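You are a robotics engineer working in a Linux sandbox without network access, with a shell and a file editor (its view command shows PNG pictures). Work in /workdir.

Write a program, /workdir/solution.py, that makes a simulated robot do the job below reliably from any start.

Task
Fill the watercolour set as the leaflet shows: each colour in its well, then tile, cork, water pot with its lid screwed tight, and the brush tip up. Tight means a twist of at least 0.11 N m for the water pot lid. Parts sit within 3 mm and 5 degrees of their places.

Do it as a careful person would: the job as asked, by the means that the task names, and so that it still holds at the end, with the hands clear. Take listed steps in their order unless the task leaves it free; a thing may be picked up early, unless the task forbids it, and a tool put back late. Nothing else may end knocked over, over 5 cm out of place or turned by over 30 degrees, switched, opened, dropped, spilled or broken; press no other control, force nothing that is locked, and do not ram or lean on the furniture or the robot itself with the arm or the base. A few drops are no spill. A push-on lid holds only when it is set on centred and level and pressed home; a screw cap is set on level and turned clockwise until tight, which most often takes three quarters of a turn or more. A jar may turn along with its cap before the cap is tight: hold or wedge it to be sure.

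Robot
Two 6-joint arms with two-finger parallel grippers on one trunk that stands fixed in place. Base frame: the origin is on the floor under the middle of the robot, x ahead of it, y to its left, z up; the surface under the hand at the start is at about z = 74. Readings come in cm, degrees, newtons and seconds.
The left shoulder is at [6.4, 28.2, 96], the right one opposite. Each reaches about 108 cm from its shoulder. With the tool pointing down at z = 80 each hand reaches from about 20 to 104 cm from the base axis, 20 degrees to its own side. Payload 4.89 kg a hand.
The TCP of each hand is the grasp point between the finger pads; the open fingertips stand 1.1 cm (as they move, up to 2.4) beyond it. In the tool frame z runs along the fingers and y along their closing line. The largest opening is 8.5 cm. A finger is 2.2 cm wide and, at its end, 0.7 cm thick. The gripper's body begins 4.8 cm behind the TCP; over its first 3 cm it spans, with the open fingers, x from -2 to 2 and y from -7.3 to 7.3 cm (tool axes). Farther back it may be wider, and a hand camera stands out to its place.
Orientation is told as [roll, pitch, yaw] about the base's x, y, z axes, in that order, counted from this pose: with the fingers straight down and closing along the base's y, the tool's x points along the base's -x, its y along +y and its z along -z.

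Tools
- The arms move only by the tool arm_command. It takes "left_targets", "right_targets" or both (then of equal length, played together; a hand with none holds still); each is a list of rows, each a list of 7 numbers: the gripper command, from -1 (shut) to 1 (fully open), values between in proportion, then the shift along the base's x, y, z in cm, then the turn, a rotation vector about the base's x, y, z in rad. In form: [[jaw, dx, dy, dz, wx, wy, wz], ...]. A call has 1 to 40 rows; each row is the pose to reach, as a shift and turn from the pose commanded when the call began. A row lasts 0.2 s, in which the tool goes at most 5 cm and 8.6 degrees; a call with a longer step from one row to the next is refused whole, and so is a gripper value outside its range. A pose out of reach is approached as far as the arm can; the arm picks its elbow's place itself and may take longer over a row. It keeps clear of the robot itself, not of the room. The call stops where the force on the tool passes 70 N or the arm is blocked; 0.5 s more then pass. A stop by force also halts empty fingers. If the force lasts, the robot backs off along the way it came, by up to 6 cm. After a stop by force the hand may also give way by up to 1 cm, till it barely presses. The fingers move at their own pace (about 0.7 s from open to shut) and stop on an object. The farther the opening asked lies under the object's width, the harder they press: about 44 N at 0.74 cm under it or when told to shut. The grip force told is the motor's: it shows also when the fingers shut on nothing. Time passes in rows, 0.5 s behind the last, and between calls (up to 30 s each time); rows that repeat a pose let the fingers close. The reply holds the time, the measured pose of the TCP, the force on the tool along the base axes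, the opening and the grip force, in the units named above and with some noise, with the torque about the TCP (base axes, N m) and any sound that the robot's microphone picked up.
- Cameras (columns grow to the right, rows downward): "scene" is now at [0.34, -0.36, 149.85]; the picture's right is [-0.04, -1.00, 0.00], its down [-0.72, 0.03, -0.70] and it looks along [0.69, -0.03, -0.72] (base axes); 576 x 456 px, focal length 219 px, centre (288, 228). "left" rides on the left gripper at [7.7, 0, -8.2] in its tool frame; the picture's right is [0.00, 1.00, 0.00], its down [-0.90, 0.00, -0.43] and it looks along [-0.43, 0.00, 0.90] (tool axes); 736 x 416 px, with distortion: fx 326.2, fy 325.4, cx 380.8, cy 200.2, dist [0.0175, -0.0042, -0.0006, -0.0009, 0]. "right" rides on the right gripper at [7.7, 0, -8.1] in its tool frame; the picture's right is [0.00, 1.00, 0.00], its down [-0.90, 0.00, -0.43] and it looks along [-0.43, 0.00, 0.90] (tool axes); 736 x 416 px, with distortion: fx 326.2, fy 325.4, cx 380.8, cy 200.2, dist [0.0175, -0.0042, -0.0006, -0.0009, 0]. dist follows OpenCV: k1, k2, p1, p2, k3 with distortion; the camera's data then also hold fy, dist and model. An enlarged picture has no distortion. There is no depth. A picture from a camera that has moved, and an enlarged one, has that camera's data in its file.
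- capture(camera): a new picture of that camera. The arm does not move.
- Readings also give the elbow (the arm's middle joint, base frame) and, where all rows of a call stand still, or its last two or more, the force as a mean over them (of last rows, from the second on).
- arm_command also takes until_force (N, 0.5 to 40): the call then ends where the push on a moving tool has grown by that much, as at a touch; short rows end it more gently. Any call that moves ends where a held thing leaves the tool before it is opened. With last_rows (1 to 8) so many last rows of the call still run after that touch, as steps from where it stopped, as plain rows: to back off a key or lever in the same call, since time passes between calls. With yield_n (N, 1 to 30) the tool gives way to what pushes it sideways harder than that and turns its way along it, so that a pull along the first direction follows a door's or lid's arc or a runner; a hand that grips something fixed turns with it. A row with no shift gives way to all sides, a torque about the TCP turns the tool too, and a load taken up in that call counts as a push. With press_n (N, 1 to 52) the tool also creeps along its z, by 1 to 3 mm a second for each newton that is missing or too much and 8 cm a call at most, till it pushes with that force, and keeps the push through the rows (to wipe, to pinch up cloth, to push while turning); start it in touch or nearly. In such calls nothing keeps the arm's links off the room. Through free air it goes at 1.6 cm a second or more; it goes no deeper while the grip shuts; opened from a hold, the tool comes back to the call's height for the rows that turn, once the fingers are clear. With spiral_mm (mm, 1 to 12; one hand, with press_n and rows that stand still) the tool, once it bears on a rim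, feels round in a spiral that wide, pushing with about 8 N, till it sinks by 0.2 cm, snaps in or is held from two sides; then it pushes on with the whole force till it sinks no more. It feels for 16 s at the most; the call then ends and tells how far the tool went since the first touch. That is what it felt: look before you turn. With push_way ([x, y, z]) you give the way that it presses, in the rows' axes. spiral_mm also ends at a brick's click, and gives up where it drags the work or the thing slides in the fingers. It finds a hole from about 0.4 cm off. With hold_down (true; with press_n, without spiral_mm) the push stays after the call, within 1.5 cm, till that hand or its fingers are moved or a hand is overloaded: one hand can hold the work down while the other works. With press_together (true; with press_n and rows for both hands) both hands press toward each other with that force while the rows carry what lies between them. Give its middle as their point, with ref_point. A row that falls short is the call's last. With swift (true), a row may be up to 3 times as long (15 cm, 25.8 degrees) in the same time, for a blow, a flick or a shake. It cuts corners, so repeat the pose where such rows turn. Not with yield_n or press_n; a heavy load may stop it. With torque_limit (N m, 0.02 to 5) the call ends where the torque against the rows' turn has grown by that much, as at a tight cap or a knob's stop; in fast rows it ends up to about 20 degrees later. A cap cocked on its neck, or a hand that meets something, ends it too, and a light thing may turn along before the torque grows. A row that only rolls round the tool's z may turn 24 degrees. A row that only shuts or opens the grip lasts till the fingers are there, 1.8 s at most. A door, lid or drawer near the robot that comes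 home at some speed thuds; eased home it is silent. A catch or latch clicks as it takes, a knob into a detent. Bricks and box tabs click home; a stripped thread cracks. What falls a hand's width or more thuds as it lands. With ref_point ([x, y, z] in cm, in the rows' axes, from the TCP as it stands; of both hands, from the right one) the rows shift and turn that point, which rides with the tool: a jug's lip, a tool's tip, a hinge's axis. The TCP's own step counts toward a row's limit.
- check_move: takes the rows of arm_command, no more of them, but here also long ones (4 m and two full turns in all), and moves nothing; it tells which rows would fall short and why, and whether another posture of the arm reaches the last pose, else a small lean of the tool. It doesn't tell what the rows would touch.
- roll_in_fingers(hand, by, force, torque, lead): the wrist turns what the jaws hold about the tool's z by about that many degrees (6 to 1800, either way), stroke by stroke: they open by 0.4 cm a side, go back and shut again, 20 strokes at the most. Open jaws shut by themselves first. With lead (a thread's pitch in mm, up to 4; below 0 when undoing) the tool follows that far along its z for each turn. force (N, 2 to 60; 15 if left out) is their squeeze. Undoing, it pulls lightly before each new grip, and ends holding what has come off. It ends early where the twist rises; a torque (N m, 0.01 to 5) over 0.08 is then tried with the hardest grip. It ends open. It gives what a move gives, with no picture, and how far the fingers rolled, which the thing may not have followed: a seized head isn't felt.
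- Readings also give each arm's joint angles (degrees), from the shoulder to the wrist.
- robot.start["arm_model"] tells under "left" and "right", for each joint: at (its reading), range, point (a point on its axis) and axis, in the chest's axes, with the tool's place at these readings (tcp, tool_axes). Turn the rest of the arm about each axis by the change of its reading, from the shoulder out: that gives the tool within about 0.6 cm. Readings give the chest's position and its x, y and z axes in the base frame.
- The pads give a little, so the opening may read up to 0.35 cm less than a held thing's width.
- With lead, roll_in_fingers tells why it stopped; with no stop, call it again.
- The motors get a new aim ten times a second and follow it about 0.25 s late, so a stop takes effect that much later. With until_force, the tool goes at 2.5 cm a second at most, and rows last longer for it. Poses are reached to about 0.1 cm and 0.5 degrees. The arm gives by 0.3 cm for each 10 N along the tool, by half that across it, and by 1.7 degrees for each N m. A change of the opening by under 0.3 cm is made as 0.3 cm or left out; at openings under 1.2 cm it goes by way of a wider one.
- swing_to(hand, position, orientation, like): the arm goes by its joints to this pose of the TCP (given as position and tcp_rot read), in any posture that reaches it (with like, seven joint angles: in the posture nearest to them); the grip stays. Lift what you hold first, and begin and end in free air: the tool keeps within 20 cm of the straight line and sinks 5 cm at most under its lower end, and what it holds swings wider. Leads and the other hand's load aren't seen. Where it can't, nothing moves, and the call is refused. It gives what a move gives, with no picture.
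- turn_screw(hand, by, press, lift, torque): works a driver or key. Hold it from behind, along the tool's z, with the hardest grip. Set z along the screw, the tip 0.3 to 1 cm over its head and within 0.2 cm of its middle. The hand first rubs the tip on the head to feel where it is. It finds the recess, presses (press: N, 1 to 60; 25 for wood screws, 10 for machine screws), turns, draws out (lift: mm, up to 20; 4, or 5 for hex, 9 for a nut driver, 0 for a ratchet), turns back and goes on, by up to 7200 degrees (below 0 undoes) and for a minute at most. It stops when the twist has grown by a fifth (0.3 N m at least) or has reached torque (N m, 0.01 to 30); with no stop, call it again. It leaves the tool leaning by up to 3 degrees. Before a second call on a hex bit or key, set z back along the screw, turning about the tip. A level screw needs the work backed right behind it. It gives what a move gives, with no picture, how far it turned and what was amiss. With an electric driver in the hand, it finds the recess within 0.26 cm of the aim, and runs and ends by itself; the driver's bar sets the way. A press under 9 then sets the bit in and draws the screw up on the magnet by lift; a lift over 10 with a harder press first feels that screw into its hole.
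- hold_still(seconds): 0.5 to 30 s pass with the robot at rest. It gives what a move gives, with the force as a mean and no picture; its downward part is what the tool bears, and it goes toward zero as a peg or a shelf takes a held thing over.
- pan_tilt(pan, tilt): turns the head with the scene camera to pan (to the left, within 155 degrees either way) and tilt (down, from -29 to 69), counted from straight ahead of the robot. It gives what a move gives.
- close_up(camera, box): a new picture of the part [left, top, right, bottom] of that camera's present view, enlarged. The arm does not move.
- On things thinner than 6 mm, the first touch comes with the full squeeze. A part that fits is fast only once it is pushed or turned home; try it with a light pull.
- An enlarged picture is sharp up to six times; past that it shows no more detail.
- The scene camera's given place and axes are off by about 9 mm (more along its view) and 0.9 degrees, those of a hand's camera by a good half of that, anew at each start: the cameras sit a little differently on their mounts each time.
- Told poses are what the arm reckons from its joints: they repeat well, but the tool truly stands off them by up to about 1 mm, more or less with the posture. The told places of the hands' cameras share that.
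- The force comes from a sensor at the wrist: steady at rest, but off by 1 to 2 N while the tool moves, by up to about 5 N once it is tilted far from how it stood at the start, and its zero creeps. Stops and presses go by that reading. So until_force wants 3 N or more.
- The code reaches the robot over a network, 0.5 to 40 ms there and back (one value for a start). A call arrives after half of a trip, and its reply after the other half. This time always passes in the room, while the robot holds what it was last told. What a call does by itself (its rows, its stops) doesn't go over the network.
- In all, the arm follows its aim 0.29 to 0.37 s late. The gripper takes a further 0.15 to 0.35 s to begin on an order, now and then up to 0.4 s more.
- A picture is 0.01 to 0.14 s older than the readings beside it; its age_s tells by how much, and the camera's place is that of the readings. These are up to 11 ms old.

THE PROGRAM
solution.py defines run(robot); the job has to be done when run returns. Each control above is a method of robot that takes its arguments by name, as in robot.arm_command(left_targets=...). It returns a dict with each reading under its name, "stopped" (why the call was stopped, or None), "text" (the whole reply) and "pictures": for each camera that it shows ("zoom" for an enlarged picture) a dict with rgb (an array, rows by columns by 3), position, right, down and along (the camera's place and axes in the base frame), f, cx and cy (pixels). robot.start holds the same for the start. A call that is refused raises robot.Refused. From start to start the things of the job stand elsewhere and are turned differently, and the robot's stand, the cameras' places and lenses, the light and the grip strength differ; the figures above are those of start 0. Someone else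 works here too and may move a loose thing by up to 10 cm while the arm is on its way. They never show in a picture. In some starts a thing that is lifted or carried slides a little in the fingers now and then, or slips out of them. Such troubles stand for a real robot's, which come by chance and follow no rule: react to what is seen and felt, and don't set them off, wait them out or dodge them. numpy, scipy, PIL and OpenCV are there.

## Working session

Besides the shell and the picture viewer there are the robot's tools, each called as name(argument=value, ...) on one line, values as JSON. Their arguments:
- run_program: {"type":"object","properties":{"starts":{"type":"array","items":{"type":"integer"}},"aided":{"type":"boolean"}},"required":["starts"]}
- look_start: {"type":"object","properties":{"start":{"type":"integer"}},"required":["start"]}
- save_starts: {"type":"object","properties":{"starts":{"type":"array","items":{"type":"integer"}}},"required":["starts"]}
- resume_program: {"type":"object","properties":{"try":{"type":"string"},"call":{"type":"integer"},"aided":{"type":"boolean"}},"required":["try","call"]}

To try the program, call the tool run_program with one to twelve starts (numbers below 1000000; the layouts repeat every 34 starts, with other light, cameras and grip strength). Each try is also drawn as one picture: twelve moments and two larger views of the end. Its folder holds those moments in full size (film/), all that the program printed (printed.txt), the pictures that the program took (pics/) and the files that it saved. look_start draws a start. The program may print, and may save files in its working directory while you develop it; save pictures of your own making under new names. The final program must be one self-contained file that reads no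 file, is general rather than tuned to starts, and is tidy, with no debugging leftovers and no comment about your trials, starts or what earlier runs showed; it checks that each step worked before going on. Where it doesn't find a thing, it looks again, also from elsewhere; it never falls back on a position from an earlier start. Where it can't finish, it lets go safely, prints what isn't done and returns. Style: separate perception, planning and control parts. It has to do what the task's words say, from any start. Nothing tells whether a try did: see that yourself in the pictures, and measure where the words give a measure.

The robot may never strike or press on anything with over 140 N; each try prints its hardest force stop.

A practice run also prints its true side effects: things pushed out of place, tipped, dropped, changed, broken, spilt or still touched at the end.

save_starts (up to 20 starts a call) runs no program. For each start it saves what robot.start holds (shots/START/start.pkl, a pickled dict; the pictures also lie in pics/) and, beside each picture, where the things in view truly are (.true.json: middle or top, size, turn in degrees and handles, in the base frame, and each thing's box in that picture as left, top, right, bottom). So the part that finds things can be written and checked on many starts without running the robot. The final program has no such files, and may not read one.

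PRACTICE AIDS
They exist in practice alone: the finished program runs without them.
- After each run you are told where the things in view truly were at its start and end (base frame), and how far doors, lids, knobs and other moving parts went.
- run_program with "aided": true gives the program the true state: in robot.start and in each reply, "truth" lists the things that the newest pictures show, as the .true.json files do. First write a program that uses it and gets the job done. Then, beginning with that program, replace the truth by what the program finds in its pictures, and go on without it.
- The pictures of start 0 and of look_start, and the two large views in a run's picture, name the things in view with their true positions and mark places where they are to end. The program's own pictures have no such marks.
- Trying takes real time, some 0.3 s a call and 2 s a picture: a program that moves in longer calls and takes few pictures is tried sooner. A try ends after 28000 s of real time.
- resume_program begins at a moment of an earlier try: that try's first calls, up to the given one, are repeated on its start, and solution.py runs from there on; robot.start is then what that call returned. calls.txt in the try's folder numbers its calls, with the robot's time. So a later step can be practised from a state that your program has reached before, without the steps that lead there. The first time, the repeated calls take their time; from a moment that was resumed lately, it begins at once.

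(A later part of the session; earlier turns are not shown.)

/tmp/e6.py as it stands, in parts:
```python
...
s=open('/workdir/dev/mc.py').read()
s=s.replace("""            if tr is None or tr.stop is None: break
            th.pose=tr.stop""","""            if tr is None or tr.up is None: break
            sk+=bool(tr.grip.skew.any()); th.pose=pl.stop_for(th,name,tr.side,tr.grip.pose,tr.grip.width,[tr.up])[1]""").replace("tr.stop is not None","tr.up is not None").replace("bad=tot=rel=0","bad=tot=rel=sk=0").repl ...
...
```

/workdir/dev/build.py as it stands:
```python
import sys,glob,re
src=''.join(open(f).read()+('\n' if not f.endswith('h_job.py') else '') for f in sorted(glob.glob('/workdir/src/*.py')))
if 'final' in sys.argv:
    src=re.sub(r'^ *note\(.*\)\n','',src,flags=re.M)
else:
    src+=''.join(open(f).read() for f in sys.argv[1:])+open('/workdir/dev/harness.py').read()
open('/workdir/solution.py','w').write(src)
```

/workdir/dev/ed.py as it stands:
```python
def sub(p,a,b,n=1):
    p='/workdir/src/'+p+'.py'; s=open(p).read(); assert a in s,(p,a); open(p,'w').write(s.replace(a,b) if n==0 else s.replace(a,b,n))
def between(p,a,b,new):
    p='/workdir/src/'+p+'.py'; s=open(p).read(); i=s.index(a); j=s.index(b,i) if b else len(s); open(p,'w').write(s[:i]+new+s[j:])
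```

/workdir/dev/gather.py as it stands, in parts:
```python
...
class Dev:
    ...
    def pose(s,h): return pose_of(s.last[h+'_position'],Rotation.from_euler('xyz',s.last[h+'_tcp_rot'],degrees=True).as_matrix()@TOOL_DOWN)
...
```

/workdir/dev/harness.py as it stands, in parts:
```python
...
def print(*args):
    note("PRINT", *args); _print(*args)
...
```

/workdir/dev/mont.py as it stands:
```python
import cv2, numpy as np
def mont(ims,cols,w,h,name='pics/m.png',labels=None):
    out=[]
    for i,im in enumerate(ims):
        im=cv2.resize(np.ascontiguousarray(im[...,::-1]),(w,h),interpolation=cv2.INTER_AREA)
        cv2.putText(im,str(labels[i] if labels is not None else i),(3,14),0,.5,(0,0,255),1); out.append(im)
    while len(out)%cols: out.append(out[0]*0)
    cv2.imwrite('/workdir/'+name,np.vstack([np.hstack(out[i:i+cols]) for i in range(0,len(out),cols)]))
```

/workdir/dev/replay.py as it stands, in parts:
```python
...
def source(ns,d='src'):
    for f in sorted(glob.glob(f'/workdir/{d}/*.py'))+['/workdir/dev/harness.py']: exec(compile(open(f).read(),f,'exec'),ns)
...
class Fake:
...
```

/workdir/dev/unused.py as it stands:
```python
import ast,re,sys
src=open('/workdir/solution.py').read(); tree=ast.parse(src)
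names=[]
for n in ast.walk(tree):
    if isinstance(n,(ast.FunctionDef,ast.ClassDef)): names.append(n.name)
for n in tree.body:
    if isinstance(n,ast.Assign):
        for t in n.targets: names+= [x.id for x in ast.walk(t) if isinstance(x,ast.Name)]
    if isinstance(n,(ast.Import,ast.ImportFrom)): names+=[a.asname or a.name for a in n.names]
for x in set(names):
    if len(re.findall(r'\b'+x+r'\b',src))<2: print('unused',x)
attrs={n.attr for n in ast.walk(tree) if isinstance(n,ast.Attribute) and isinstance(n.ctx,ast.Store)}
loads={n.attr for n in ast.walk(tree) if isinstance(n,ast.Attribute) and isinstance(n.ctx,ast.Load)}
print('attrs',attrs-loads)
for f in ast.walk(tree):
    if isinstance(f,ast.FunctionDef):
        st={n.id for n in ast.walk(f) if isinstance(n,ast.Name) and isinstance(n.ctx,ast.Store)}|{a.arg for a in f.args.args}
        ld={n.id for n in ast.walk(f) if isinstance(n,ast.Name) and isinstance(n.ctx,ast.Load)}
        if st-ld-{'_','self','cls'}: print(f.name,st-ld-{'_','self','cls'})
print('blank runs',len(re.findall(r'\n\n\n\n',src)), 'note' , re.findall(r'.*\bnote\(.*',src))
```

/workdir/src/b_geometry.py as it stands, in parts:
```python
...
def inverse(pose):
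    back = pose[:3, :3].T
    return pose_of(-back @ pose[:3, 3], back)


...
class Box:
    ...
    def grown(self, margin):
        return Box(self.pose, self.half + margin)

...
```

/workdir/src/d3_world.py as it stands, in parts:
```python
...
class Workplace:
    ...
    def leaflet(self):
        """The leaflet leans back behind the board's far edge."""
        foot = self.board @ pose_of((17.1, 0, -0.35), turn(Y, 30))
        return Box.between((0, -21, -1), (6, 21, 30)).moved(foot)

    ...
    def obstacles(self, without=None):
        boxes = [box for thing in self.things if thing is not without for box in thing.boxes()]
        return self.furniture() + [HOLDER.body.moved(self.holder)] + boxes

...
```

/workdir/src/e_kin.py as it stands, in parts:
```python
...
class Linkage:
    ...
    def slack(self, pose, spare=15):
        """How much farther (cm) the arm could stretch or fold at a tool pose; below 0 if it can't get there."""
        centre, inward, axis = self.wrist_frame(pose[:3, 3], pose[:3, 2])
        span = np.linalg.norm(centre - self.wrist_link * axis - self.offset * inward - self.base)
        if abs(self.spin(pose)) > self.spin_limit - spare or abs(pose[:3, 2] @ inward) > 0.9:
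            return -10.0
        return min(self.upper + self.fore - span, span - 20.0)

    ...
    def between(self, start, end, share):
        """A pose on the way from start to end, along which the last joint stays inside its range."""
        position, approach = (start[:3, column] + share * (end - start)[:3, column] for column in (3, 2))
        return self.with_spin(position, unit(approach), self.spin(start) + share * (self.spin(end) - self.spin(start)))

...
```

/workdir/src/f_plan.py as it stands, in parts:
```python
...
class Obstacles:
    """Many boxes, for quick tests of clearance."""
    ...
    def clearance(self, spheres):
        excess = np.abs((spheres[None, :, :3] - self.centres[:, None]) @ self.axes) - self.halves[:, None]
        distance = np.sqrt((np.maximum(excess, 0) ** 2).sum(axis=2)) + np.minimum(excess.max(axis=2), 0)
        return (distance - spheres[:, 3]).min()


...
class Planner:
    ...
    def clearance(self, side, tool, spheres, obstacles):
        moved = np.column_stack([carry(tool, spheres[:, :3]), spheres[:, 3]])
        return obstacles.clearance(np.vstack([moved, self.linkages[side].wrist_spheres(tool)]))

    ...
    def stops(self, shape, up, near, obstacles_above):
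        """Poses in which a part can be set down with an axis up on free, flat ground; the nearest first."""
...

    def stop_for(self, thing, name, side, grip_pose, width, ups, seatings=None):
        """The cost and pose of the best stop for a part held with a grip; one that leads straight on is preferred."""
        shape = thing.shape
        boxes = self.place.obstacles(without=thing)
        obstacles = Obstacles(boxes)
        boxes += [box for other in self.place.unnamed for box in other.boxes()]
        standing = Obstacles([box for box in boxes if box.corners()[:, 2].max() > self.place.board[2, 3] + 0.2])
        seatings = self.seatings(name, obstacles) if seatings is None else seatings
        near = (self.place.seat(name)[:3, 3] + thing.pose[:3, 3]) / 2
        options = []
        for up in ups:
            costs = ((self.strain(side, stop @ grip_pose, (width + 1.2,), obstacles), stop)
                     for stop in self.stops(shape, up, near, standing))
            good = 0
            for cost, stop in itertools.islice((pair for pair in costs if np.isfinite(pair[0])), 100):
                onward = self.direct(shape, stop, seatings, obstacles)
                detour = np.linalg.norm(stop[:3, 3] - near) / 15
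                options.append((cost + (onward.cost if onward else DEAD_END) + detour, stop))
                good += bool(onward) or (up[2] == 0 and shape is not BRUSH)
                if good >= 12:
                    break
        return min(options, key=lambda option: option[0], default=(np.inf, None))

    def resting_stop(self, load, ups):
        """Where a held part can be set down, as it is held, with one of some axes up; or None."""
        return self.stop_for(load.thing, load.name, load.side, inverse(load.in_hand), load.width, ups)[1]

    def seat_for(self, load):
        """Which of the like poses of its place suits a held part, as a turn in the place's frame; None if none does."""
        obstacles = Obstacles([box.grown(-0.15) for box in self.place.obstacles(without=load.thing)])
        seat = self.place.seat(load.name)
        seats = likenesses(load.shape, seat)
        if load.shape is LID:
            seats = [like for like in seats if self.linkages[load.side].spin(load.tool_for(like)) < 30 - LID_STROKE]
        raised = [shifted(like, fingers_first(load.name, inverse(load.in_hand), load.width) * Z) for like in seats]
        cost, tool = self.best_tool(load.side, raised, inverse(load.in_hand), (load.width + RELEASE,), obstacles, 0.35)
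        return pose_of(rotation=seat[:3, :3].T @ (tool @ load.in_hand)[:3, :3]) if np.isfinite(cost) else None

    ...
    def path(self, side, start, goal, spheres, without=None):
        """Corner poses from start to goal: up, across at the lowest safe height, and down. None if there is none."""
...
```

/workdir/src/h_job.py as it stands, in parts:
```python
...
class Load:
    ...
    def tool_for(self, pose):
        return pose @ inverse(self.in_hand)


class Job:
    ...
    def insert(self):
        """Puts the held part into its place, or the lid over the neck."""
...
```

```bash
cd /workdir && sed -n 38,100p runs/022_start145/notes.txt | cut -c1-260; python3 dev/sus.py 022 | grep -v "8 beige" | cut -c1-200 | tail -n +22 | head -70
```

```text
91: holder [0.77] [-1.2 -0.1 -0.5mm 0.0 -0.0 -0.0d]
92:   text arm_command stopped in row 20 (right hand): the force on the tool changed by as much as was asked; the commanded pose now lies on the row's line, as far along as the tool got
92: down [0.00 -0.40 1.20] [0.2 0.1 1.7mm 0.0 0.0 -0.0d]
95: holder [0.79] [-0.1 -0.2 -0.0mm -0.1 -0.0 0.0d]
95: seated yellow 0.88 0.89 [-0.2 0.1 -0.0mm 0.0 0.0 -0.5d] [-0.6 0.3 0.3mm 0.9 1.3 -0.7d]
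99: inspect pan(55.52,21.50,75.44 h-93 t92) [0.69 0.73] pan(55.60,21.53,75.30 h-92 t91)
99: colours [[3 blue] [6 purple]]
99: transfer blue right 14.70 5.80 4.00 <53.8,21.6,76.7 h-3 z[0.63, -0.02, -0.78]> [0.00 0.00 1.00] [0.00 0.00 0.00]
101: last look [0.66 0.60 0.71] 0.76 [-0.2 0.4 -0.4mm -0.2 0.2 0.2d]
103: gripped 4.00 4.00 28.40 [0.1 -0.1 0.4mm -0.0 0.3 -0.1d]
104: PRINT blue: there is no room to set the part down; looking again
105: stop <46.4,4.0,75.3 h90 z[1.0, 0.0, 0.0]>
108: in hand [0.95] [3.1 -0.0 -3.5mm -0.0 1.5 -0.0d]
109:   text arm_command stopped in row 13 (right hand): the force on the tool changed by as much as was asked; the commanded pose now lies on the row's line, as far along as the tool got
123: gone pan(47.10,3.93,75.70 h90 t91)
123: seen [[blue pan(47.14,3.87,75.59 h89 t80) 0.85 8.00]]
123: dropped [[pan(88.62,-8.36,75.31 h-96 t16) 0.63] [pan(87.42,21.03,76.70 h58 t32) 0.60] [pan(48.44,4.06,75.57 h-87 t87) 0.67]] explained 3 3
127: inspect pan(47.14,3.87,75.59 h89 t80) [0.61 0.56] pan(47.25,3.96,75.28 h90 t90)
127: PRINT blue: the part isn't where it was seen; looking again
139: seen [[blue pan(86.46,21.94,76.44 h13 t159) 0.76 8.00]]
139: dropped [[pan(47.25,3.90,75.44 h89 t79) 0.81] [pan(63.57,-18.46,78.47 h80 t31) 0.56] [pan(82.01,1.02,76.49 h-83 t31) 0.56] [pan(48.47,4.07,75.52 h-87 t87) 0.57]] explained 3 3
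143: inspect pan(86.46,21.94,76.44 h13 t159) [0.02 0.12] pan(86.51,21.56,76.46 h18 t39)
148: inspect pan(47.25,3.90,75.44 h89 t79) [0.70 0.57] pan(47.08,3.99,75.14 h90 t90)
148: colours [[8 beige] [8 black]]
153: inspect pan(47.08,3.99,75.14 h90 t90) [0.52 0.92] pan(47.24,3.96,75.25 h90 t91)
153: colours [[5 grey] [7 black]]
153: transfer blue left 15.81 5.80 4.00 <45.4,4.0,76.6 h0 z[0.63, 0.0, -0.78]> [0.00 0.00 1.00] [-0.00 -0.00 -0.00]
156: last look [0.50 0.92 0.54] 0.50 [-0.2 -0.3 0.0mm -0.1 -0.1 -0.1d]
158: gripped 4.00 4.00 28.20 [0.5 -0.1 0.4mm 0.2 0.1 0.1d]
159: PRINT blue: there is no room to set the part down; looking again
160: stop <46.6,-11.5,75.3 h-135 z[0.71, -0.71, 0.0]>
162: in hand [0.94] [1.8 0.4 -4.0mm 0.1 1.8 -0.0d]
163:   text arm_command stopped in row 14 (left hand): the force on the tool changed by as much as was asked; the commanded pose now lies on the row's line, as far along as the tool got
177: seen [[beige pan(76.52,-49.00,75.59 h170 t4) 0.79 1.82] [blue pan(86.99,-5.01,76.33 h92 t95) 0.64 8.00]]
177: dropped [[pan(86.47,21.93,76.43 h-167 t159) 0.75]] explained 3 3
181: inspect pan(86.99,-5.01,76.33 h92 t95) [] pan(86.99,-5.01,76.33 h92 t95)
185: inspect pan(47.18,-12.02,75.68 h-135 t91) [0.71 0.74] pan(47.09,-12.07,75.32 h-135 t91)
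185: colours [[2 blue] [9 purple]]
185: transfer blue right 14.52 5.80 4.00 <45.8,-10.8,76.7 h-45 z[0.45, -0.45, -0.78]> [0.00 0.00 1.00] [0.00 0.00 0.00]
187: last look [0.68 0.61 0.77] 0.94 [0.2 0.8 -0.0mm -0.1 0.0 0.1d]
189: gripped 4.00 4.00 23.10 [0.3 0.1 0.5mm 0.1 -0.1 0.0d]
190: stop <67.2,-36.0,74.9 h90 z[0.0, 0.0, 1.0]>
192: in hand [0.81] [0.8 0.6 0.1mm -0.1 0.0 0.1d]
193:   text arm_command stopped in row 13 (right hand): the force on the tool changed by as much as was asked; the commanded pose now lies on the row's line, as far along as the tool got
199: inspect pan(67.14,-35.95,75.62 h90 t0) [1.00 0.97] pan(67.14,-35.94,75.64 h90 t0)
199: colours [[2 blue] [36 purple]]
199: transfer blue right 2.36 4.40 2.60 <67.1,-35.9,77.8 h90 z[0.01, 0.0, -1.0]> None [0.00 0.00 0.00]
201: last look [1.00 0.97 0.99] 1.00 [0.1 0.1 -0.1mm -0.3 0.1 0.2d]
203: gripped 2.61 2.60 23.10 [-0.3 -0.3 0.1mm 0.2 0.1 0.3d]
206: in hand [0.77] [-0.7 0.6 -0.1mm 0.2 -0.1 -0.3d]
206: holder [0.75] [-0.4 0.3 -0.1mm 0.1 -0.0 0.1d]
207:   text arm_command stopped in row 18 (right hand): the force on the tool changed by as much as was asked; the commanded pose now lies on the row's line, as far along as the tool got
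207: down [0.30 0.10 1.10] [0.4 0.1 1.8mm -0.0 -0.1 0.2d]
210: holder [0.76] [0.0 0.0 0.0mm 0.1 -0.1 0.1d]
210: seated blue 0.84 0.87 [0.2 0.2 0.0mm -0.0 -0.0 -0.3d] [0.2 1.0 0.9mm 3.5 -0.6 -0.4d]
214: inspect pan(51.52,-26.76,74.74 h111 t0) [0.95 0.90] pan(51.53,-26.75,74.73 h111 t0)
214: colours [[2 purple] [58 blue]]
214: transfer purple right 2.44 4.40 2.60 <51.5,-26.7,76.9 h111 z[0.0, -0.0, -1.0]> None [0.00 0.00 0.00]
216: last look [0.95 0.90 0.98] 0.99 [-0.1 0.2 0.0mm -0.2 0.0 0.0d]
218: gripped 2.61 2.60 24.20 [-0.2 0.0 0.5mm -0.2 -0.1 -0.1d]
221: in hand [0.79] [-0.4 0.6 -0.2mm -0.0 -0.1 0.1d]
221: holder [0.71] [-0.0 -0.3 -0.1mm 0.0 -0.1 -0.0d]
222:   text arm_command stopped in row 19 (right hand): the force on the tool changed by as much as was asked; the commanded pose now lies on the row's line, as far along as the tool got
132: gone pan(65.91,-14.22,75.21 h110 t29)
269: holder [0.92] [2.3 0.9 0.2mm 0.1 -0.1 -0.1d]
302: holder [0.81] [-2.6 -0.8 -0.2mm 0.2 0.0 0.1d]
338: held twist [0.16 0.18 0.19]
364: PRINT The set is filled.
== 022_start138
86: spiral {} [3.20 1.60 8.00] [0.8 0.3 1.6mm 0.1 -0.1 0.1d]
146: in hand [0.72] [2.7 0.1 -2.1mm -0.0 5.7 0.0d]
320: spiral {} [1.10 -0.70 7.20] [0.7 0.4 3.9mm 0.1 -0.1 -0.0d]
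343: held twist [0.17 0.18 0.18]
369: PRINT The set is filled.
== 022_start139
143: in hand [0.83] [0.3 -0.3 4.1mm -0.1 -0.5 0.2d]
253: holder [0.95] [-0.4 -2.1 0.4mm 0.0 -0.0 -0.1d]
286: in hand [0.65] [2.1 0.4 13.5mm 0.3 3.6 -0.1d]
290: spiral {} [-2.00 -0.40 7.60] [0.3 0.0 0.4mm 0.2 0.3 0.2d]
306: spiral {} [-2.20 -0.20 7.60] [-0.3 -0.2 4.5mm -0.1 -0.1 0.1d]
324: held twist [0.16 0.18 0.20]
350: PRINT The set is filled.
== 022_start140
63: in hand [0.63] [0.1 -0.6 0.0mm 0.1 0.0 -0.1d]
79: spiral {} [-1.10 0.40 7.70] [-0.7 -0.1 2.6mm -0.2 -0.1 -0.1d]
250: spiral {} [-0.60 1.70 7.40] [0.4 -0.4 7.4mm -0.5 -0.1 0.0d]
251: spiral {'spiral_mm': 3.0} [1.80 -0.80 -0.50] [-0.6 -0.6 2.8mm 3.1 0.1 0.1d]
266: holder [0.81] [2.4 0.7 0.3mm 0.2 -0.0 0.2d]
320: held twist [0.17 0.17 0.19]
336: spiral {} [-4.10 1.30 3.00] [-0.4 -0.5 7.4mm 0.2 -0.0 -0.1d]
337: spiral {'spiral_mm': 3.0} [-4.60 0.20 3.90] [-2.8 -2.0 -0.6mm 0.7 -0.4 0.7d]
348: PRINT The set is filled.
== 022_start144
200: spiral {} [1.50 -1.20 8.20] [0.8 -0.2 2.2mm 0.1 -0.0 -0.1d]
310: spiral {} [0.60 0.40 8.20] [0.5 0.1 9.8mm 0.2 -0.4 0.1d]
311: spiral {'spiral_mm': 3.0} [0.10 -0.70 2.10] [-0.7 2.0 4.4mm -0.8 -0.0 0.1d]
331: held twist [0.17 0.19 0.19]
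360: PRINT The set is filled.
== 022_start145
99: colours [[3 blue] [6 purple]]
104: PRINT blue: there is no room to set the part down; looking again
108: in hand [0.95] [3.1 -0.0 -3.5mm -0.0 1.5 -0.0d]
123: gone pan(47.10,3.93,75.70 h90 t91)
127: PRINT blue: the part isn't where it was seen; looking again
143: inspect pan(86.46,21.94,76.44 h13 t159) [0.02 0.12] pan(86.51,21.56,76.46 h18 t39)
153: inspect pan(47.08,3.99,75.14 h90 t90) [0.52 0.92] pan(47.24,3.96,75.25 h90 t91)
153: colours [[5 grey] [7 black]]
156: last look [0.50 0.92 0.54] 0.50 [-0.2 -0.3 0.0mm -0.1 -0.1 -0.1d]
159: PRINT blue: there is no room to set the part down; looking again
162: in hand [0.94] [1.8 0.4 -4.0mm 0.1 1.8 -0.0d]
181: inspect pan(86.99,-5.01,76.33 h92 t95) [] pan(86.99,-5.01,76.33 h92 t95)
346: spiral {} [-4.50 1.80 7.00] [-0.4 0.0 1.7mm -0.1 -0.1 0.1d]
408: held twist [0.17 0.17 0.19]
437: PRINT The set is filled.
```

```bash
cd /workdir && python3 dev/t33.py 022_start145 99 2>&1 | tail -7
```

```text
end
pan(55.60,21.52,75.30 h-92 t91) [0.61 0.73] [True, True]
    [(0, 1, '[0.53 0.48 0.40]'), (0, 2, '[0.53 0.49 0.43]'), (0, 3, '[0.99 0.99 0.96]'), (1, 1, '[0.53 0.48 0.40]')] 0.79
    [(0, 0, '[0.20 0.22 0.34]'), (0, 3, '[0.73 0.70 0.64]'), (1, 0, '[0.20 0.22 0.34]')] 0.61
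pan(55.54,21.45,75.22 h-91 t91) [0.38 0.47] [True, True]
    [(0, 0, '[0.51 0.46 0.39]'), (0, 2, '[0.52 0.48 0.42]'), (1, 0, '[0.51 0.46 0.39]'), (1, 3, '[0.99 0.99 0.96]')] 0.8
    [(0, 1, '[0.19 0.22 0.34]'), (1, 1, '[0.19 0.22 0.34]'), (1, 3, '[0.73 0.70 0.64]')] 0.6
```

View /workdir/pics/m.png

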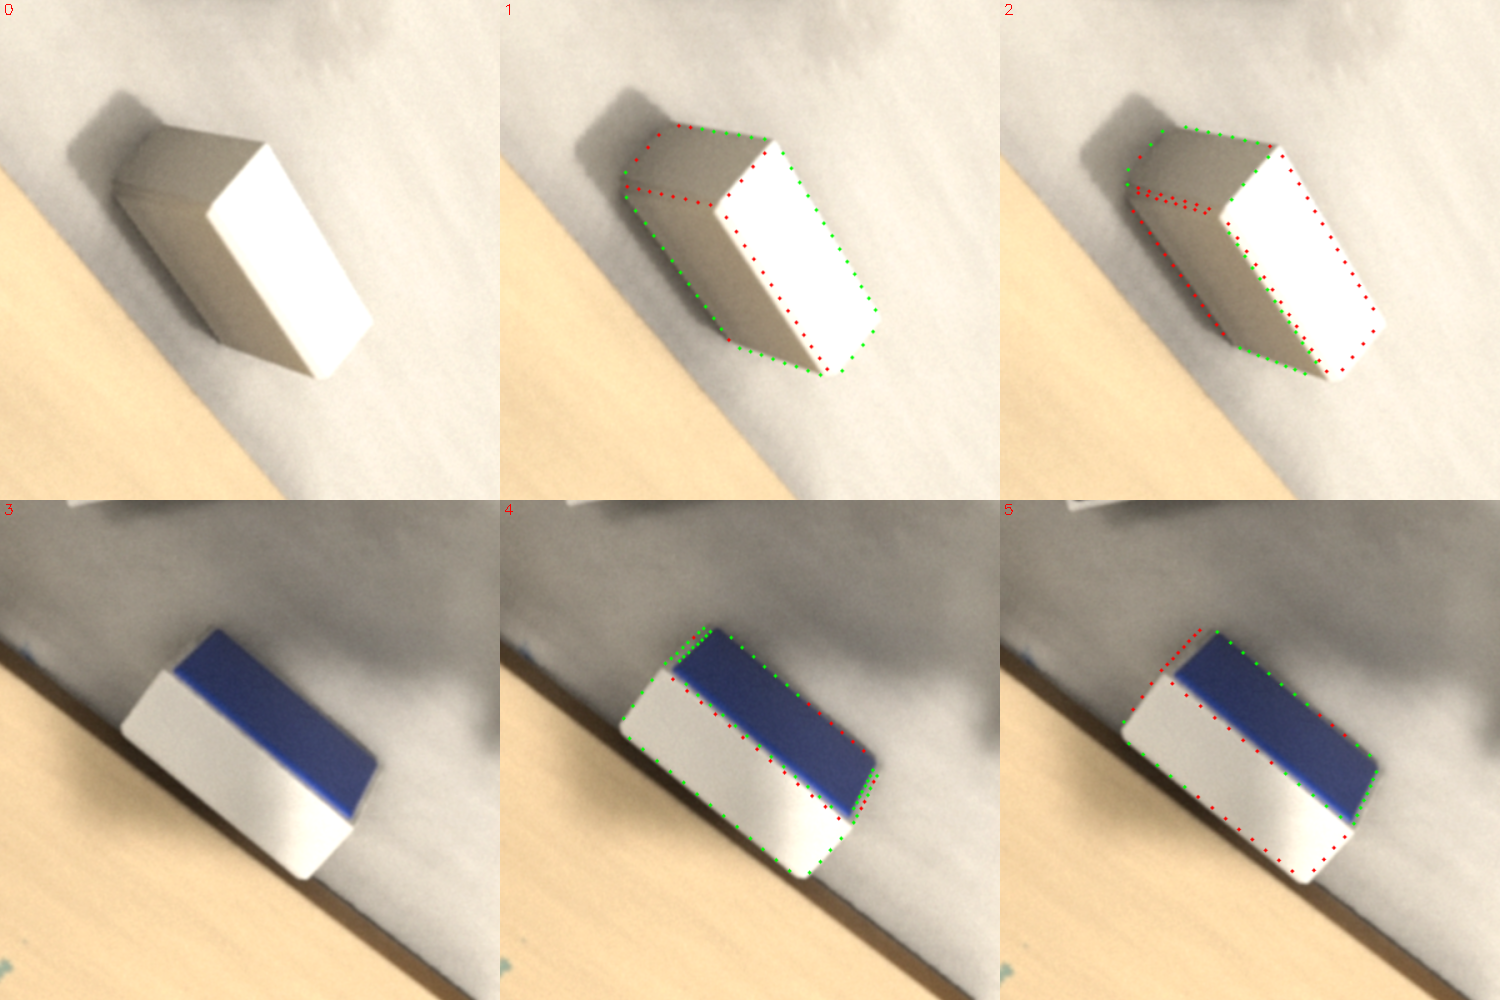

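```bash
cd /workdir && cat > dev/t35.py <<'EOF'
import sys; sys.path.insert(0,'/workdir/dev')
from replay import *
ns={'ECHO':False}; source(ns)
P=ns['Planner']; orig=P.resting_stop
fmt=ns['_fmt']
def rs(self,load,ups):
    r=orig(self,load,ups)
    print(len(ns['_LOG']['calls']),'stop',fmt(r) if r is not None else None,ups)
    if r is None:
        obs=ns['Obstacles'](self.place.obstacles(without=load.thing))
        best=[]
        for stop in list(self.stops(load.shape,ups[0],load.thing.pose[:3,3],ns['Obstacles']([self.place.leaflet()])))[:200]:
            tool=load.tool_for(stop); sp=ns['hand_spheres'](load.width+1.2)
            moved=np.column_stack([ns['carry'](tool,sp[:,:3]),sp[:,3]])
            low=(moved[:,2]-moved[:,3]); 
            best.append((self.clearance(load.side,tool,sp,obs),self.linkages[load.side].slack(tool),tool[2,2],sp[low.argmin()].round(1).tolist(),low.min()-stop[2,3]))
        for b in sorted(best,key=lambda b:-b[0])[:5]: print(b)
    return r
P.resting_stop=rs
try: ns['_run'](ns['_Recorder'](Fake('runs/'+sys.argv[1],int(sys.argv[2]))))
except End as e: print(e)
EOF
python3 dev/t35.py 022_start145 192
```

```text
104 stop None [array([0., 0., 1.])]
(np.float64(-0.005367831790890509), np.float64(-10.570771970175073), np.float64(-0.6116568704740396), [8.4, 0.0, -9.6, 2.6], np.float64(-0.9053678317908833))
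(np.float64(-0.005367831790890509), np.float64(5.0577610068245065), np.float64(-0.6116568704740396), [8.4, 0.0, -9.6, 2.6], np.float64(-0.9053678317908833))
(np.float64(-0.005367831790890509), np.float64(24.330883172022254), np.float64(-0.6116568704740395), [8.4, 0.0, -9.6, 2.6], np.float64(-0.9053678317908833))
(np.float64(-0.005367831790890509), -10.0, np.float64(-0.6116568704740396), [8.4, 0.0, -9.6, 2.6], np.float64(-0.9053678317908833))
(np.float64(-0.005367831790890509), np.float64(-13.994701918936698), np.float64(-0.6116568704740396), [8.4, 0.0, -9.6, 2.6], np.float64(-0.9053678317908833))
blue: there is no room to set the part down; looking again
105 stop <46.4,4.0,75.3 h90 z[1.0, 0.0, 0.0]> [array([0., 0., 1.]), array([0., 1., 0.])]
blue: the part isn't where it was seen; looking again
159 stop None [array([0., 0., 1.])]
(np.float64(-0.9031380257548833), np.float64(18.912863953962074), np.float64(-0.6144632172563947), [8.4, 0.0, -9.6, 2.6], np.float64(-0.9031380257548705))
(np.float64(-0.9031380257548833), np.float64(13.318167758842236), np.float64(-0.6144632172563947), [8.4, 0.0, -9.6, 2.6], np.float64(-0.9031380257548705))
(np.float64(-0.9031380257548833), np.float64(15.669388054799043), np.float64(-0.6144632172563947), [8.4, 0.0, -9.6, 2.6], np.float64(-0.9031380257548705))
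(np.float64(-0.9031380257548833), np.float64(9.065189003645248), np.float64(-0.6144632172563947), [8.4, 0.0, -9.6, 2.6], np.float64(-0.9031380257548705))
(np.float64(-0.9031380257548833), np.float64(27.46058280764123), np.float64(-0.6144632172563947), [8.4, 0.0, -9.6, 2.6], np.float64(-0.9031380257548705))
blue: there is no room to set the part down; looking again
160 stop <46.6,-11.5,75.3 h-135 z[0.71, -0.71, 0.0]> [array([0., 0., 1.]), array([-0., -1., -0.])]
190 stop <67.2,-36.0,74.9 h90 z[0.0, 0.0, 1.0]> [array([0., 0., 1.])]
end
```

```bash
cd /workdir && python3 - <<'EOF'
exec(open('/workdir/dev/ed.py').read())
sub('f_plan','''    def stop_for(self, thing, name, side, grip_pose, width, ups, seatings=None):
        """The cost and pose of the best stop for a part held with a grip; one that leads straight on is preferred."""
        shape = thing.shape
        boxes = self.place.obstacles(without=thing)
        obstacles = Obstacles(boxes)
''','''    def stop_for(self, thing, name, side, grip_pose, width, ups, seatings=None, give=0.0):
        """The cost and pose of the best stop for a part held with a grip; one that leads straight on is preferred."""
        shape = thing.shape
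        boxes = self.place.obstacles(without=thing)
        obstacles, lenient = Obstacles(boxes), Obstacles([box.grown(-give) for box in boxes])
''')
sub('f_plan','''(width + 1.2,), obstacles), stop)''','''(width + 1.2,), lenient), stop)''')
sub('f_plan','''        return self.stop_for(load.thing, load.name, load.side, inverse(load.in_hand), load.width, ups)[1]
''','''        return self.stop_for(load.thing, load.name, load.side, inverse(load.in_hand), load.width, ups, give=GIVE)[1]
''')
sub('f_plan','box.grown(-0.15) for box in self.place.obstacles(without=load.thing)','box.grown(-GIVE) for box in self.place.obstacles(without=load.thing)')
EOF
head -12 src/f_plan.py; cat src/e_kin.py src/g_rig.py
```

```text
def fingertip(opening):
    """How far the fingertips stand beyond the TCP; they swing forward as they close."""
    return np.sqrt(5.75 ** 2 - (opening / 2 - 0.57) ** 2) - 3.3


def finger_screens(opening, margin):
    """Boxes in the tool frame that cover the fingers as the cameras see them."""
    tip, half = fingertip(opening), opening / 2
    return [box for sign in (-1, 1) for box in (
        Box.between((-1.25, sign * (half - margin), tip + 0.15), (1.25, sign * (half + 1.55), tip - 4)),
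        Box.between((-2.0, sign * (half - 0.3), tip - 3.9), (2.0, sign * (half + 3.5), -9)))]

# --------------------------------------------------------------------------------------
# Planning
# --------------------------------------------------------------------------------------

MAX_OPENING = 8.52
RELEASE = 0.7
SQUEEZE = 0.9
STAND_OFF = 3.5
LID_GRIP_HEIGHT = 0.3
LID_STROKE = 150
LID_PRESS = 4.0
DEAD_END = 100.0


class Linkage:
    """Closed-form kinematics of one arm in its elbow-up posture, from the robot's arm model."""

    def __init__(self, start, side):
        model = start["arm_model"][side]
        points = np.array(model["point"]) + start["chest position"]
        axes = np.array(model["axis"])
        tcp = np.array(model["tcp"]) + start["chest position"]
        self.outward = 1.0 if side == "left" else -1.0
        self.base = points[0]
        across = axes[1]

        def in_plane(vector):
            return np.linalg.norm(vector - across * (vector @ across))

        self.upper = in_plane(points[3] - points[1])
        self.fore = in_plane(points[4] - points[3])
        self.wrist_link = abs((points[6] - points[5]) @ axes[5])
        self.hand_link = abs((tcp - points[5]) @ axes[6])
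        self.offset = abs((tcp - self.base) @ across)
        self.spin_limit = model["range"][6][1]

    def wrist_frame(self, position, approach):
        """Wrist centre, the arm plane's inward normal and the last but one joint axis."""
        centre = position - self.hand_link * approach
        way = centre[:2] - self.base[:2]
        sine = self.offset / max(np.linalg.norm(way), self.offset)
        azimuth = np.arctan2(way[1], way[0]) + self.outward * np.arcsin(sine)
        right = np.array([np.sin(azimuth), -np.cos(azimuth), 0.0])
        return centre, self.outward * right, unit(np.cross(right, approach))

    def spin(self, pose):
        """The last joint's angle at a tool pose."""
        _, _, axis = self.wrist_frame(pose[:3, 3], pose[:3, 2])
        return np.degrees(np.arctan2(pose[:3, 1] @ axis, -pose[:3, 0] @ axis))

    def with_spin(self, position, approach, spin):
        _, _, axis = self.wrist_frame(position, approach)
        x_axis = turn(approach, spin) @ -axis
        return pose_of(position, np.column_stack([x_axis, np.cross(approach, x_axis), approach]))

    def slack(self, pose, spare=15):
        """How much farther (cm) the arm could stretch or fold at a tool pose; below 0 if it can't get there."""
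        centre, inward, axis = self.wrist_frame(pose[:3, 3], pose[:3, 2])
        span = np.linalg.norm(centre - self.wrist_link * axis - self.offset * inward - self.base)
        if abs(self.spin(pose)) > self.spin_limit - spare or abs(pose[:3, 2] @ inward) > 0.9:
            return -10.0
        return min(self.upper + self.fore - span, span - 20.0)

    def wrist_spheres(self, pose):
        """Spheres (x, y, z, radius) that cover the wrist's housings and the forearm's end."""
        centre, inward, axis = self.wrist_frame(pose[:3, 3], pose[:3, 2])
        bend = centre - self.wrist_link * axis
        points = [centre, centre - 3 * pose[:3, 2], bend, bend - 3 * axis, bend - self.offset * inward]
        return np.column_stack([points, np.full(len(points), 6.0)])

    def between(self, start, end, share):
        """A pose on the way from start to end, along which the last joint stays inside its range."""
        position, approach = (start[:3, column] + share * (end - start)[:3, column] for column in (3, 2))
        return self.with_spin(position, unit(approach), self.spin(start) + share * (self.spin(end) - self.spin(start)))

    def steps(self, start, end, stride, degrees=8.0):
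        """Poses from start (left out) to end, no farther apart than a stride and some degrees."""
        count = max(1, int(abs(self.spin(end) - self.spin(start)) / degrees))
        while True:
            poses = [self.between(start, end, (index + 1) / count) for index in range(count)]
            longest = np.max([gap_between(*pair) for pair in zip([start] + poses, poses)], axis=0)
            excess = (longest / (stride, degrees)).max()
            if excess <= 1:
                return poses
            count = max(count + 1, int(count * excess))

# --------------------------------------------------------------------------------------
# Control: the robot's arms and cameras
# --------------------------------------------------------------------------------------

SIDES = ("right", "left")


class Setback(Exception):
    """A step didn't work as planned; the robot has to look again."""


class Rig:
    """The robot: its latest readings, its calibrated cameras and its moves."""

    def __init__(self, robot):
        self.robot, self.readings = robot, robot.start
        pictures = robot.start["pictures"]
        self.lenses = dict(pictures)
        self.linkages = {side: Linkage(robot.start, side) for side in SIDES}
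        self.cameras = {side: inverse(self.tool(side)) @ told_pose(pictures[side]) for side in SIDES}
        self.mounts = {camera: np.eye(4) for camera in pictures}
        self.openings = {side: MAX_OPENING for side in SIDES}
        self.held_width = dict.fromkeys(SIDES)
        self.aims = {side: self.tool(side) for side in SIDES}

    def tool(self, side):
        rotation = Rotation.from_euler("xyz", self.readings[side + "_tcp_rot"], degrees=True).as_matrix()
        return pose_of(self.readings[side + "_position"], rotation @ TOOL_DOWN)

    def opening(self, side):
        return self.readings[side + "_grip_width"]

    def call(self, control, **arguments):
        """Runs a control that gives readings, and tells why it stopped early, if it did."""
        try:
            self.readings = getattr(self.robot, control)(**arguments)
        except self.robot.Refused as refusal:
            raise Setback(f"the robot refused {control}: {refusal}") from refusal
        return self.readings["stopped"]

    def twist(self, side):
        """The torque with which the work resists a clockwise turn."""
        return self.readings[side + "_moment"][2]

    def follow(self, side, poses, **options):
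        """Moves the tool through poses, a row for each; tells why it stopped early, if it did.

        Rows count from the pose last commanded, which isn't told: `aims` follows it, drawn toward the readings.
        """
        jaw = 2 * self.openings[side] / MAX_OPENING - 1
        while poses:
            origin, count = self.aims[side], 1
            while count < min(len(poses), 40) and gap_between(origin, poses[count])[1] < 160:
                count += 1
            rows = [[jaw] + step_between(origin, pose).tolist() for pose in poses[:count]]
            stopped = self.call("arm_command", **{side + "_targets": rows}, **options)
            self.aims[side], poses = poses[count - 1], poses[count:]
            if stopped or "press_n" in options:
                self.aims[side] = self.tool(side)
                return stopped
        error = step_between(self.aims[side], self.tool(side))
        self.aims[side] = nudged(self.aims[side], error * (0.3 if np.linalg.norm(error[:3]) < 0.12 else 1.0))
        return None

    def move(self, side, corners, opening=None, stride=4.5, settle=2, **options):
        """Moves the tool through corner poses, in rows no longer than a stride."""
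        if opening is not None:
            self.openings[side] = float(np.clip(opening, 0, MAX_OPENING))
        poses, last = [], self.aims[side]
        for corner in corners:
            if max(gap_between(last, corner)) > 1e-3:
                poses += poses[-1:] + self.linkages[side].steps(last, corner, stride)
                last = corner
        return self.follow(side, poses + [last] * settle, **options)

    def lift(self, side, height):
        return self.move(side, [shifted(self.aims[side], height * Z)], stride=0.75)

    def draw_back(self, side, length):
        return self.move(side, [self.aims[side] @ pose_of(-Z * length)], stride=1.2)

    def set_jaws(self, side, opening):
        self.move(side, [], opening, settle=3)

    def screens(self):
        """Boxes around the fingers of both hands."""
        boxes = []
        for side in SIDES:
            width = self.held_width[side]
            screens = finger_screens(self.opening(side), 0.15) if width is None else finger_screens(width, -0.06)
            boxes += [box.moved(self.tool(side)) for box in screens]
        return boxes

    def view(self, picture, camera):
        return View(picture, camera, self.mounts[camera], self.screens())

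    def tool_in(self, view):
        """The tool's pose at the moment of a hand camera's picture."""
        return view.told @ inverse(self.cameras[view.camera])

    def look(self, camera):
        picture = self.robot.capture(camera=camera)["pictures"][camera]
        self.lenses[camera] = picture
        return self.view(picture, camera)

    def frame_of(self, camera, points):
        """The box, in a camera's plain picture, around some points."""
        lens = self.lenses[camera]
        pose = told_pose(lens) if camera == "scene" else self.tool(camera) @ self.cameras[camera]
        local = carry(inverse(pose @ self.mounts[camera]), points)
        pixels = lens["f"] * local[:, :2] / np.maximum(local[:, 2:], 1.0) + (lens["cx"], lens["cy"])
        return pixels.min(axis=0), pixels.max(axis=0)

    def enlarged(self, camera, centre, zoom):
        size = np.array(self.lenses[camera]["rgb"].shape[1::-1])
        half = np.floor(size / zoom / 2)
        centre = np.round(np.clip(centre, half, size - half))
        box = [int(value) for value in np.r_[centre - half, centre + half]]
        return self.robot.close_up(camera=camera, box=box)["pictures"]["zoom"]

    def look_at(self, camera, box, most=4.0):
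        """An enlarged picture that shows a whole box."""
        low, high = self.frame_of(camera, box.corners())
        zoom = np.clip((self.lenses[camera]["rgb"].shape[1::-1] / (high - low)).min(), 1.1, most)
        return self.view(self.enlarged(camera, (low + high) / 2, zoom), camera)

    def panorama(self, corners, focal):
        """One sharp picture of an area, pieced together from enlarged pictures of the head camera."""
        self.look("scene")
        lens = self.lenses["scene"]
        size = np.array(lens["rgb"].shape[1::-1])
        zoom = min(6.0, focal / lens["f"])
        low, high = (np.clip(corner, 0, size) for corner in self.frame_of("scene", corners))
        piece = size / zoom
        counts = np.maximum(np.ceil((high - low) / (piece - 4)), 1).astype(int)
        centres = map(np.linspace, low + piece / 2 - 1, high - piece / 2 + 1, counts)
        width, height = ((high - low) * zoom).astype(int).tolist()
        whole = dict(lens, f=lens["f"] * zoom, cx=(lens["cx"] - low[0]) * zoom, cy=(lens["cy"] - low[1]) * zoom,
                     rgb=np.zeros((height, width, 3), np.uint8))
        for centre in itertools.product(*centres):
            paste(self.enlarged("scene", np.array(centre), zoom), whole)
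        return self.view(whole, "scene")

    def face(self, point):
        """Turns the head toward a point."""
        way = point - told_pose(self.lenses["scene"])[:3, 3]
        pan, tilt = np.degrees([np.arctan2(way[1], way[0]), np.arctan2(-way[2], np.hypot(*way[:2]))])
        self.call("pan_tilt", pan=float(pan), tilt=float(tilt))
```

```bash
cd /workdir && python3 - <<'EOF'
exec(open('/workdir/dev/ed.py').read())
between('e_kin','MAX_OPENING = 8.52','class Linkage','''MAX_OPENING = 8.52
RELEASE = 0.7           # how much wider than a part the jaws open to let go of it in its place
SQUEEZE = 0.9           # how much narrower than a part they are told to shut
STAND_OFF = 3.5         # the length of the straight way along the tool to and from a part
GIVE = 0.15             # how much of the planned clearance a real grip may use up
LID_GRIP_HEIGHT = 0.3   # the fingertips over the lid's lower edge
LID_STROKE = 150        # degrees that the wrist turns to either side while screwing
LID_PRESS = 4.0         # newtons on the lid while it turns
DEAD_END = 100.0        # the cost of a stop from which a part can't go straight into its place


''')
EOF
python3 dev/t35.py 022_start145 105; sed -n 1,20p src/e_kin.py
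```

```text
104 stop <63.1,8.0,74.9 h90 z[0.0, 0.0, 1.0]> [array([0., 0., 1.])]
end

# --------------------------------------------------------------------------------------
# Planning
# --------------------------------------------------------------------------------------

MAX_OPENING = 8.52
RELEASE = 0.7           # how much wider than a part the jaws open to let go of it in its place
SQUEEZE = 0.9           # how much narrower than a part they are told to shut
STAND_OFF = 3.5         # the length of the straight way along the tool to and from a part
GIVE = 0.15             # how much of the planned clearance a real grip may use up
LID_GRIP_HEIGHT = 0.3   # the fingertips over the lid's lower edge
LID_STROKE = 150        # degrees that the wrist turns to either side while screwing
LID_PRESS = 4.0         # newtons on the lid while it turns
DEAD_END = 100.0        # the cost of a stop from which a part can't go straight into its place


class Linkage:
    """Closed-form kinematics of one arm in its elbow-up posture, from the robot's arm model."""

    def __init__(self, start, side):
```

```bash
cd /workdir && cp -r src src_bak_023 && python3 dev/build.py final && python3 dev/unused.py; awk 'length>120' solution.py; grep -nE "note\(|open\(|pickle|truth|aided|TODO|start [0-9]|import " solution.py; grep -n "#" solution.py | grep -v -- "-----" | cut -c1-170; wc -l solution.py; python3 -c "
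import importlib.util as u; s=u.spec_from_file_location('s','solution.py'); m=u.module_from_spec(s); s.loader.exec_module(m); print(m.run)"; rm -rf __pycache__
```

```text
attrs set()
blank runs 0 note []
9:import functools
10:import itertools
12:import cv2
13:import numpy as np
14:from scipy.optimize import least_squares, linear_sum_assignment
15:from scipy.spatial.transform import Rotation
18:# The job. The holder's frame has x toward its back row and y to the left; lengths are in cm.
28:# Each paint as it shows beside the white of its pan.
45:# Geometry. Poses are 4 x 4 matrices; lengths are in cm.
162:# Perception: shapes, and the edges that they show to a camera
413:# Perception: pictures, and fitting a shape's pose to the edges in them
625:# Perception: finding things with no guess, naming the paints, calibrating the cameras
870:    # The arm's postures disagree by about a millimetre, so each view is judged after a small refit of its own.
956:# What is known about the workplace
1153:# Planning
1157:RELEASE = 0.7           # how much wider than a part the jaws open to let go of it in its place
1158:SQUEEZE = 0.9           # how much narrower than a part they are told to shut
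1159:STAND_OFF = 3.5         # the length of the straight way along the tool to and from a part
1160:GIVE = 0.15             # how much of the planned clearance a real grip may use up
1161:LID_GRIP_HEIGHT = 0.3   # the fingertips over the lid's lower edge
1162:LID_STROKE = 150        # degrees that the wrist turns to either side while screwing
1163:LID_PRESS = 4.0         # newtons on the lid while it turns
1164:DEAD_END = 100.0        # the cost of a stop from which a part can't go straight into its place
1616:# Control: the robot's arms and cameras
1766:# Control: the job, step by step
1792:    # Moving about
1825:    # Getting to know the workplace
1941:    # Taking a part
2008:    # Putting a part down
2042:    # Putting a part into its place
2127:    # The lid
2176:    # The whole job
2292 solution.py
<function run at 0x7fbc7d0ca980>
```

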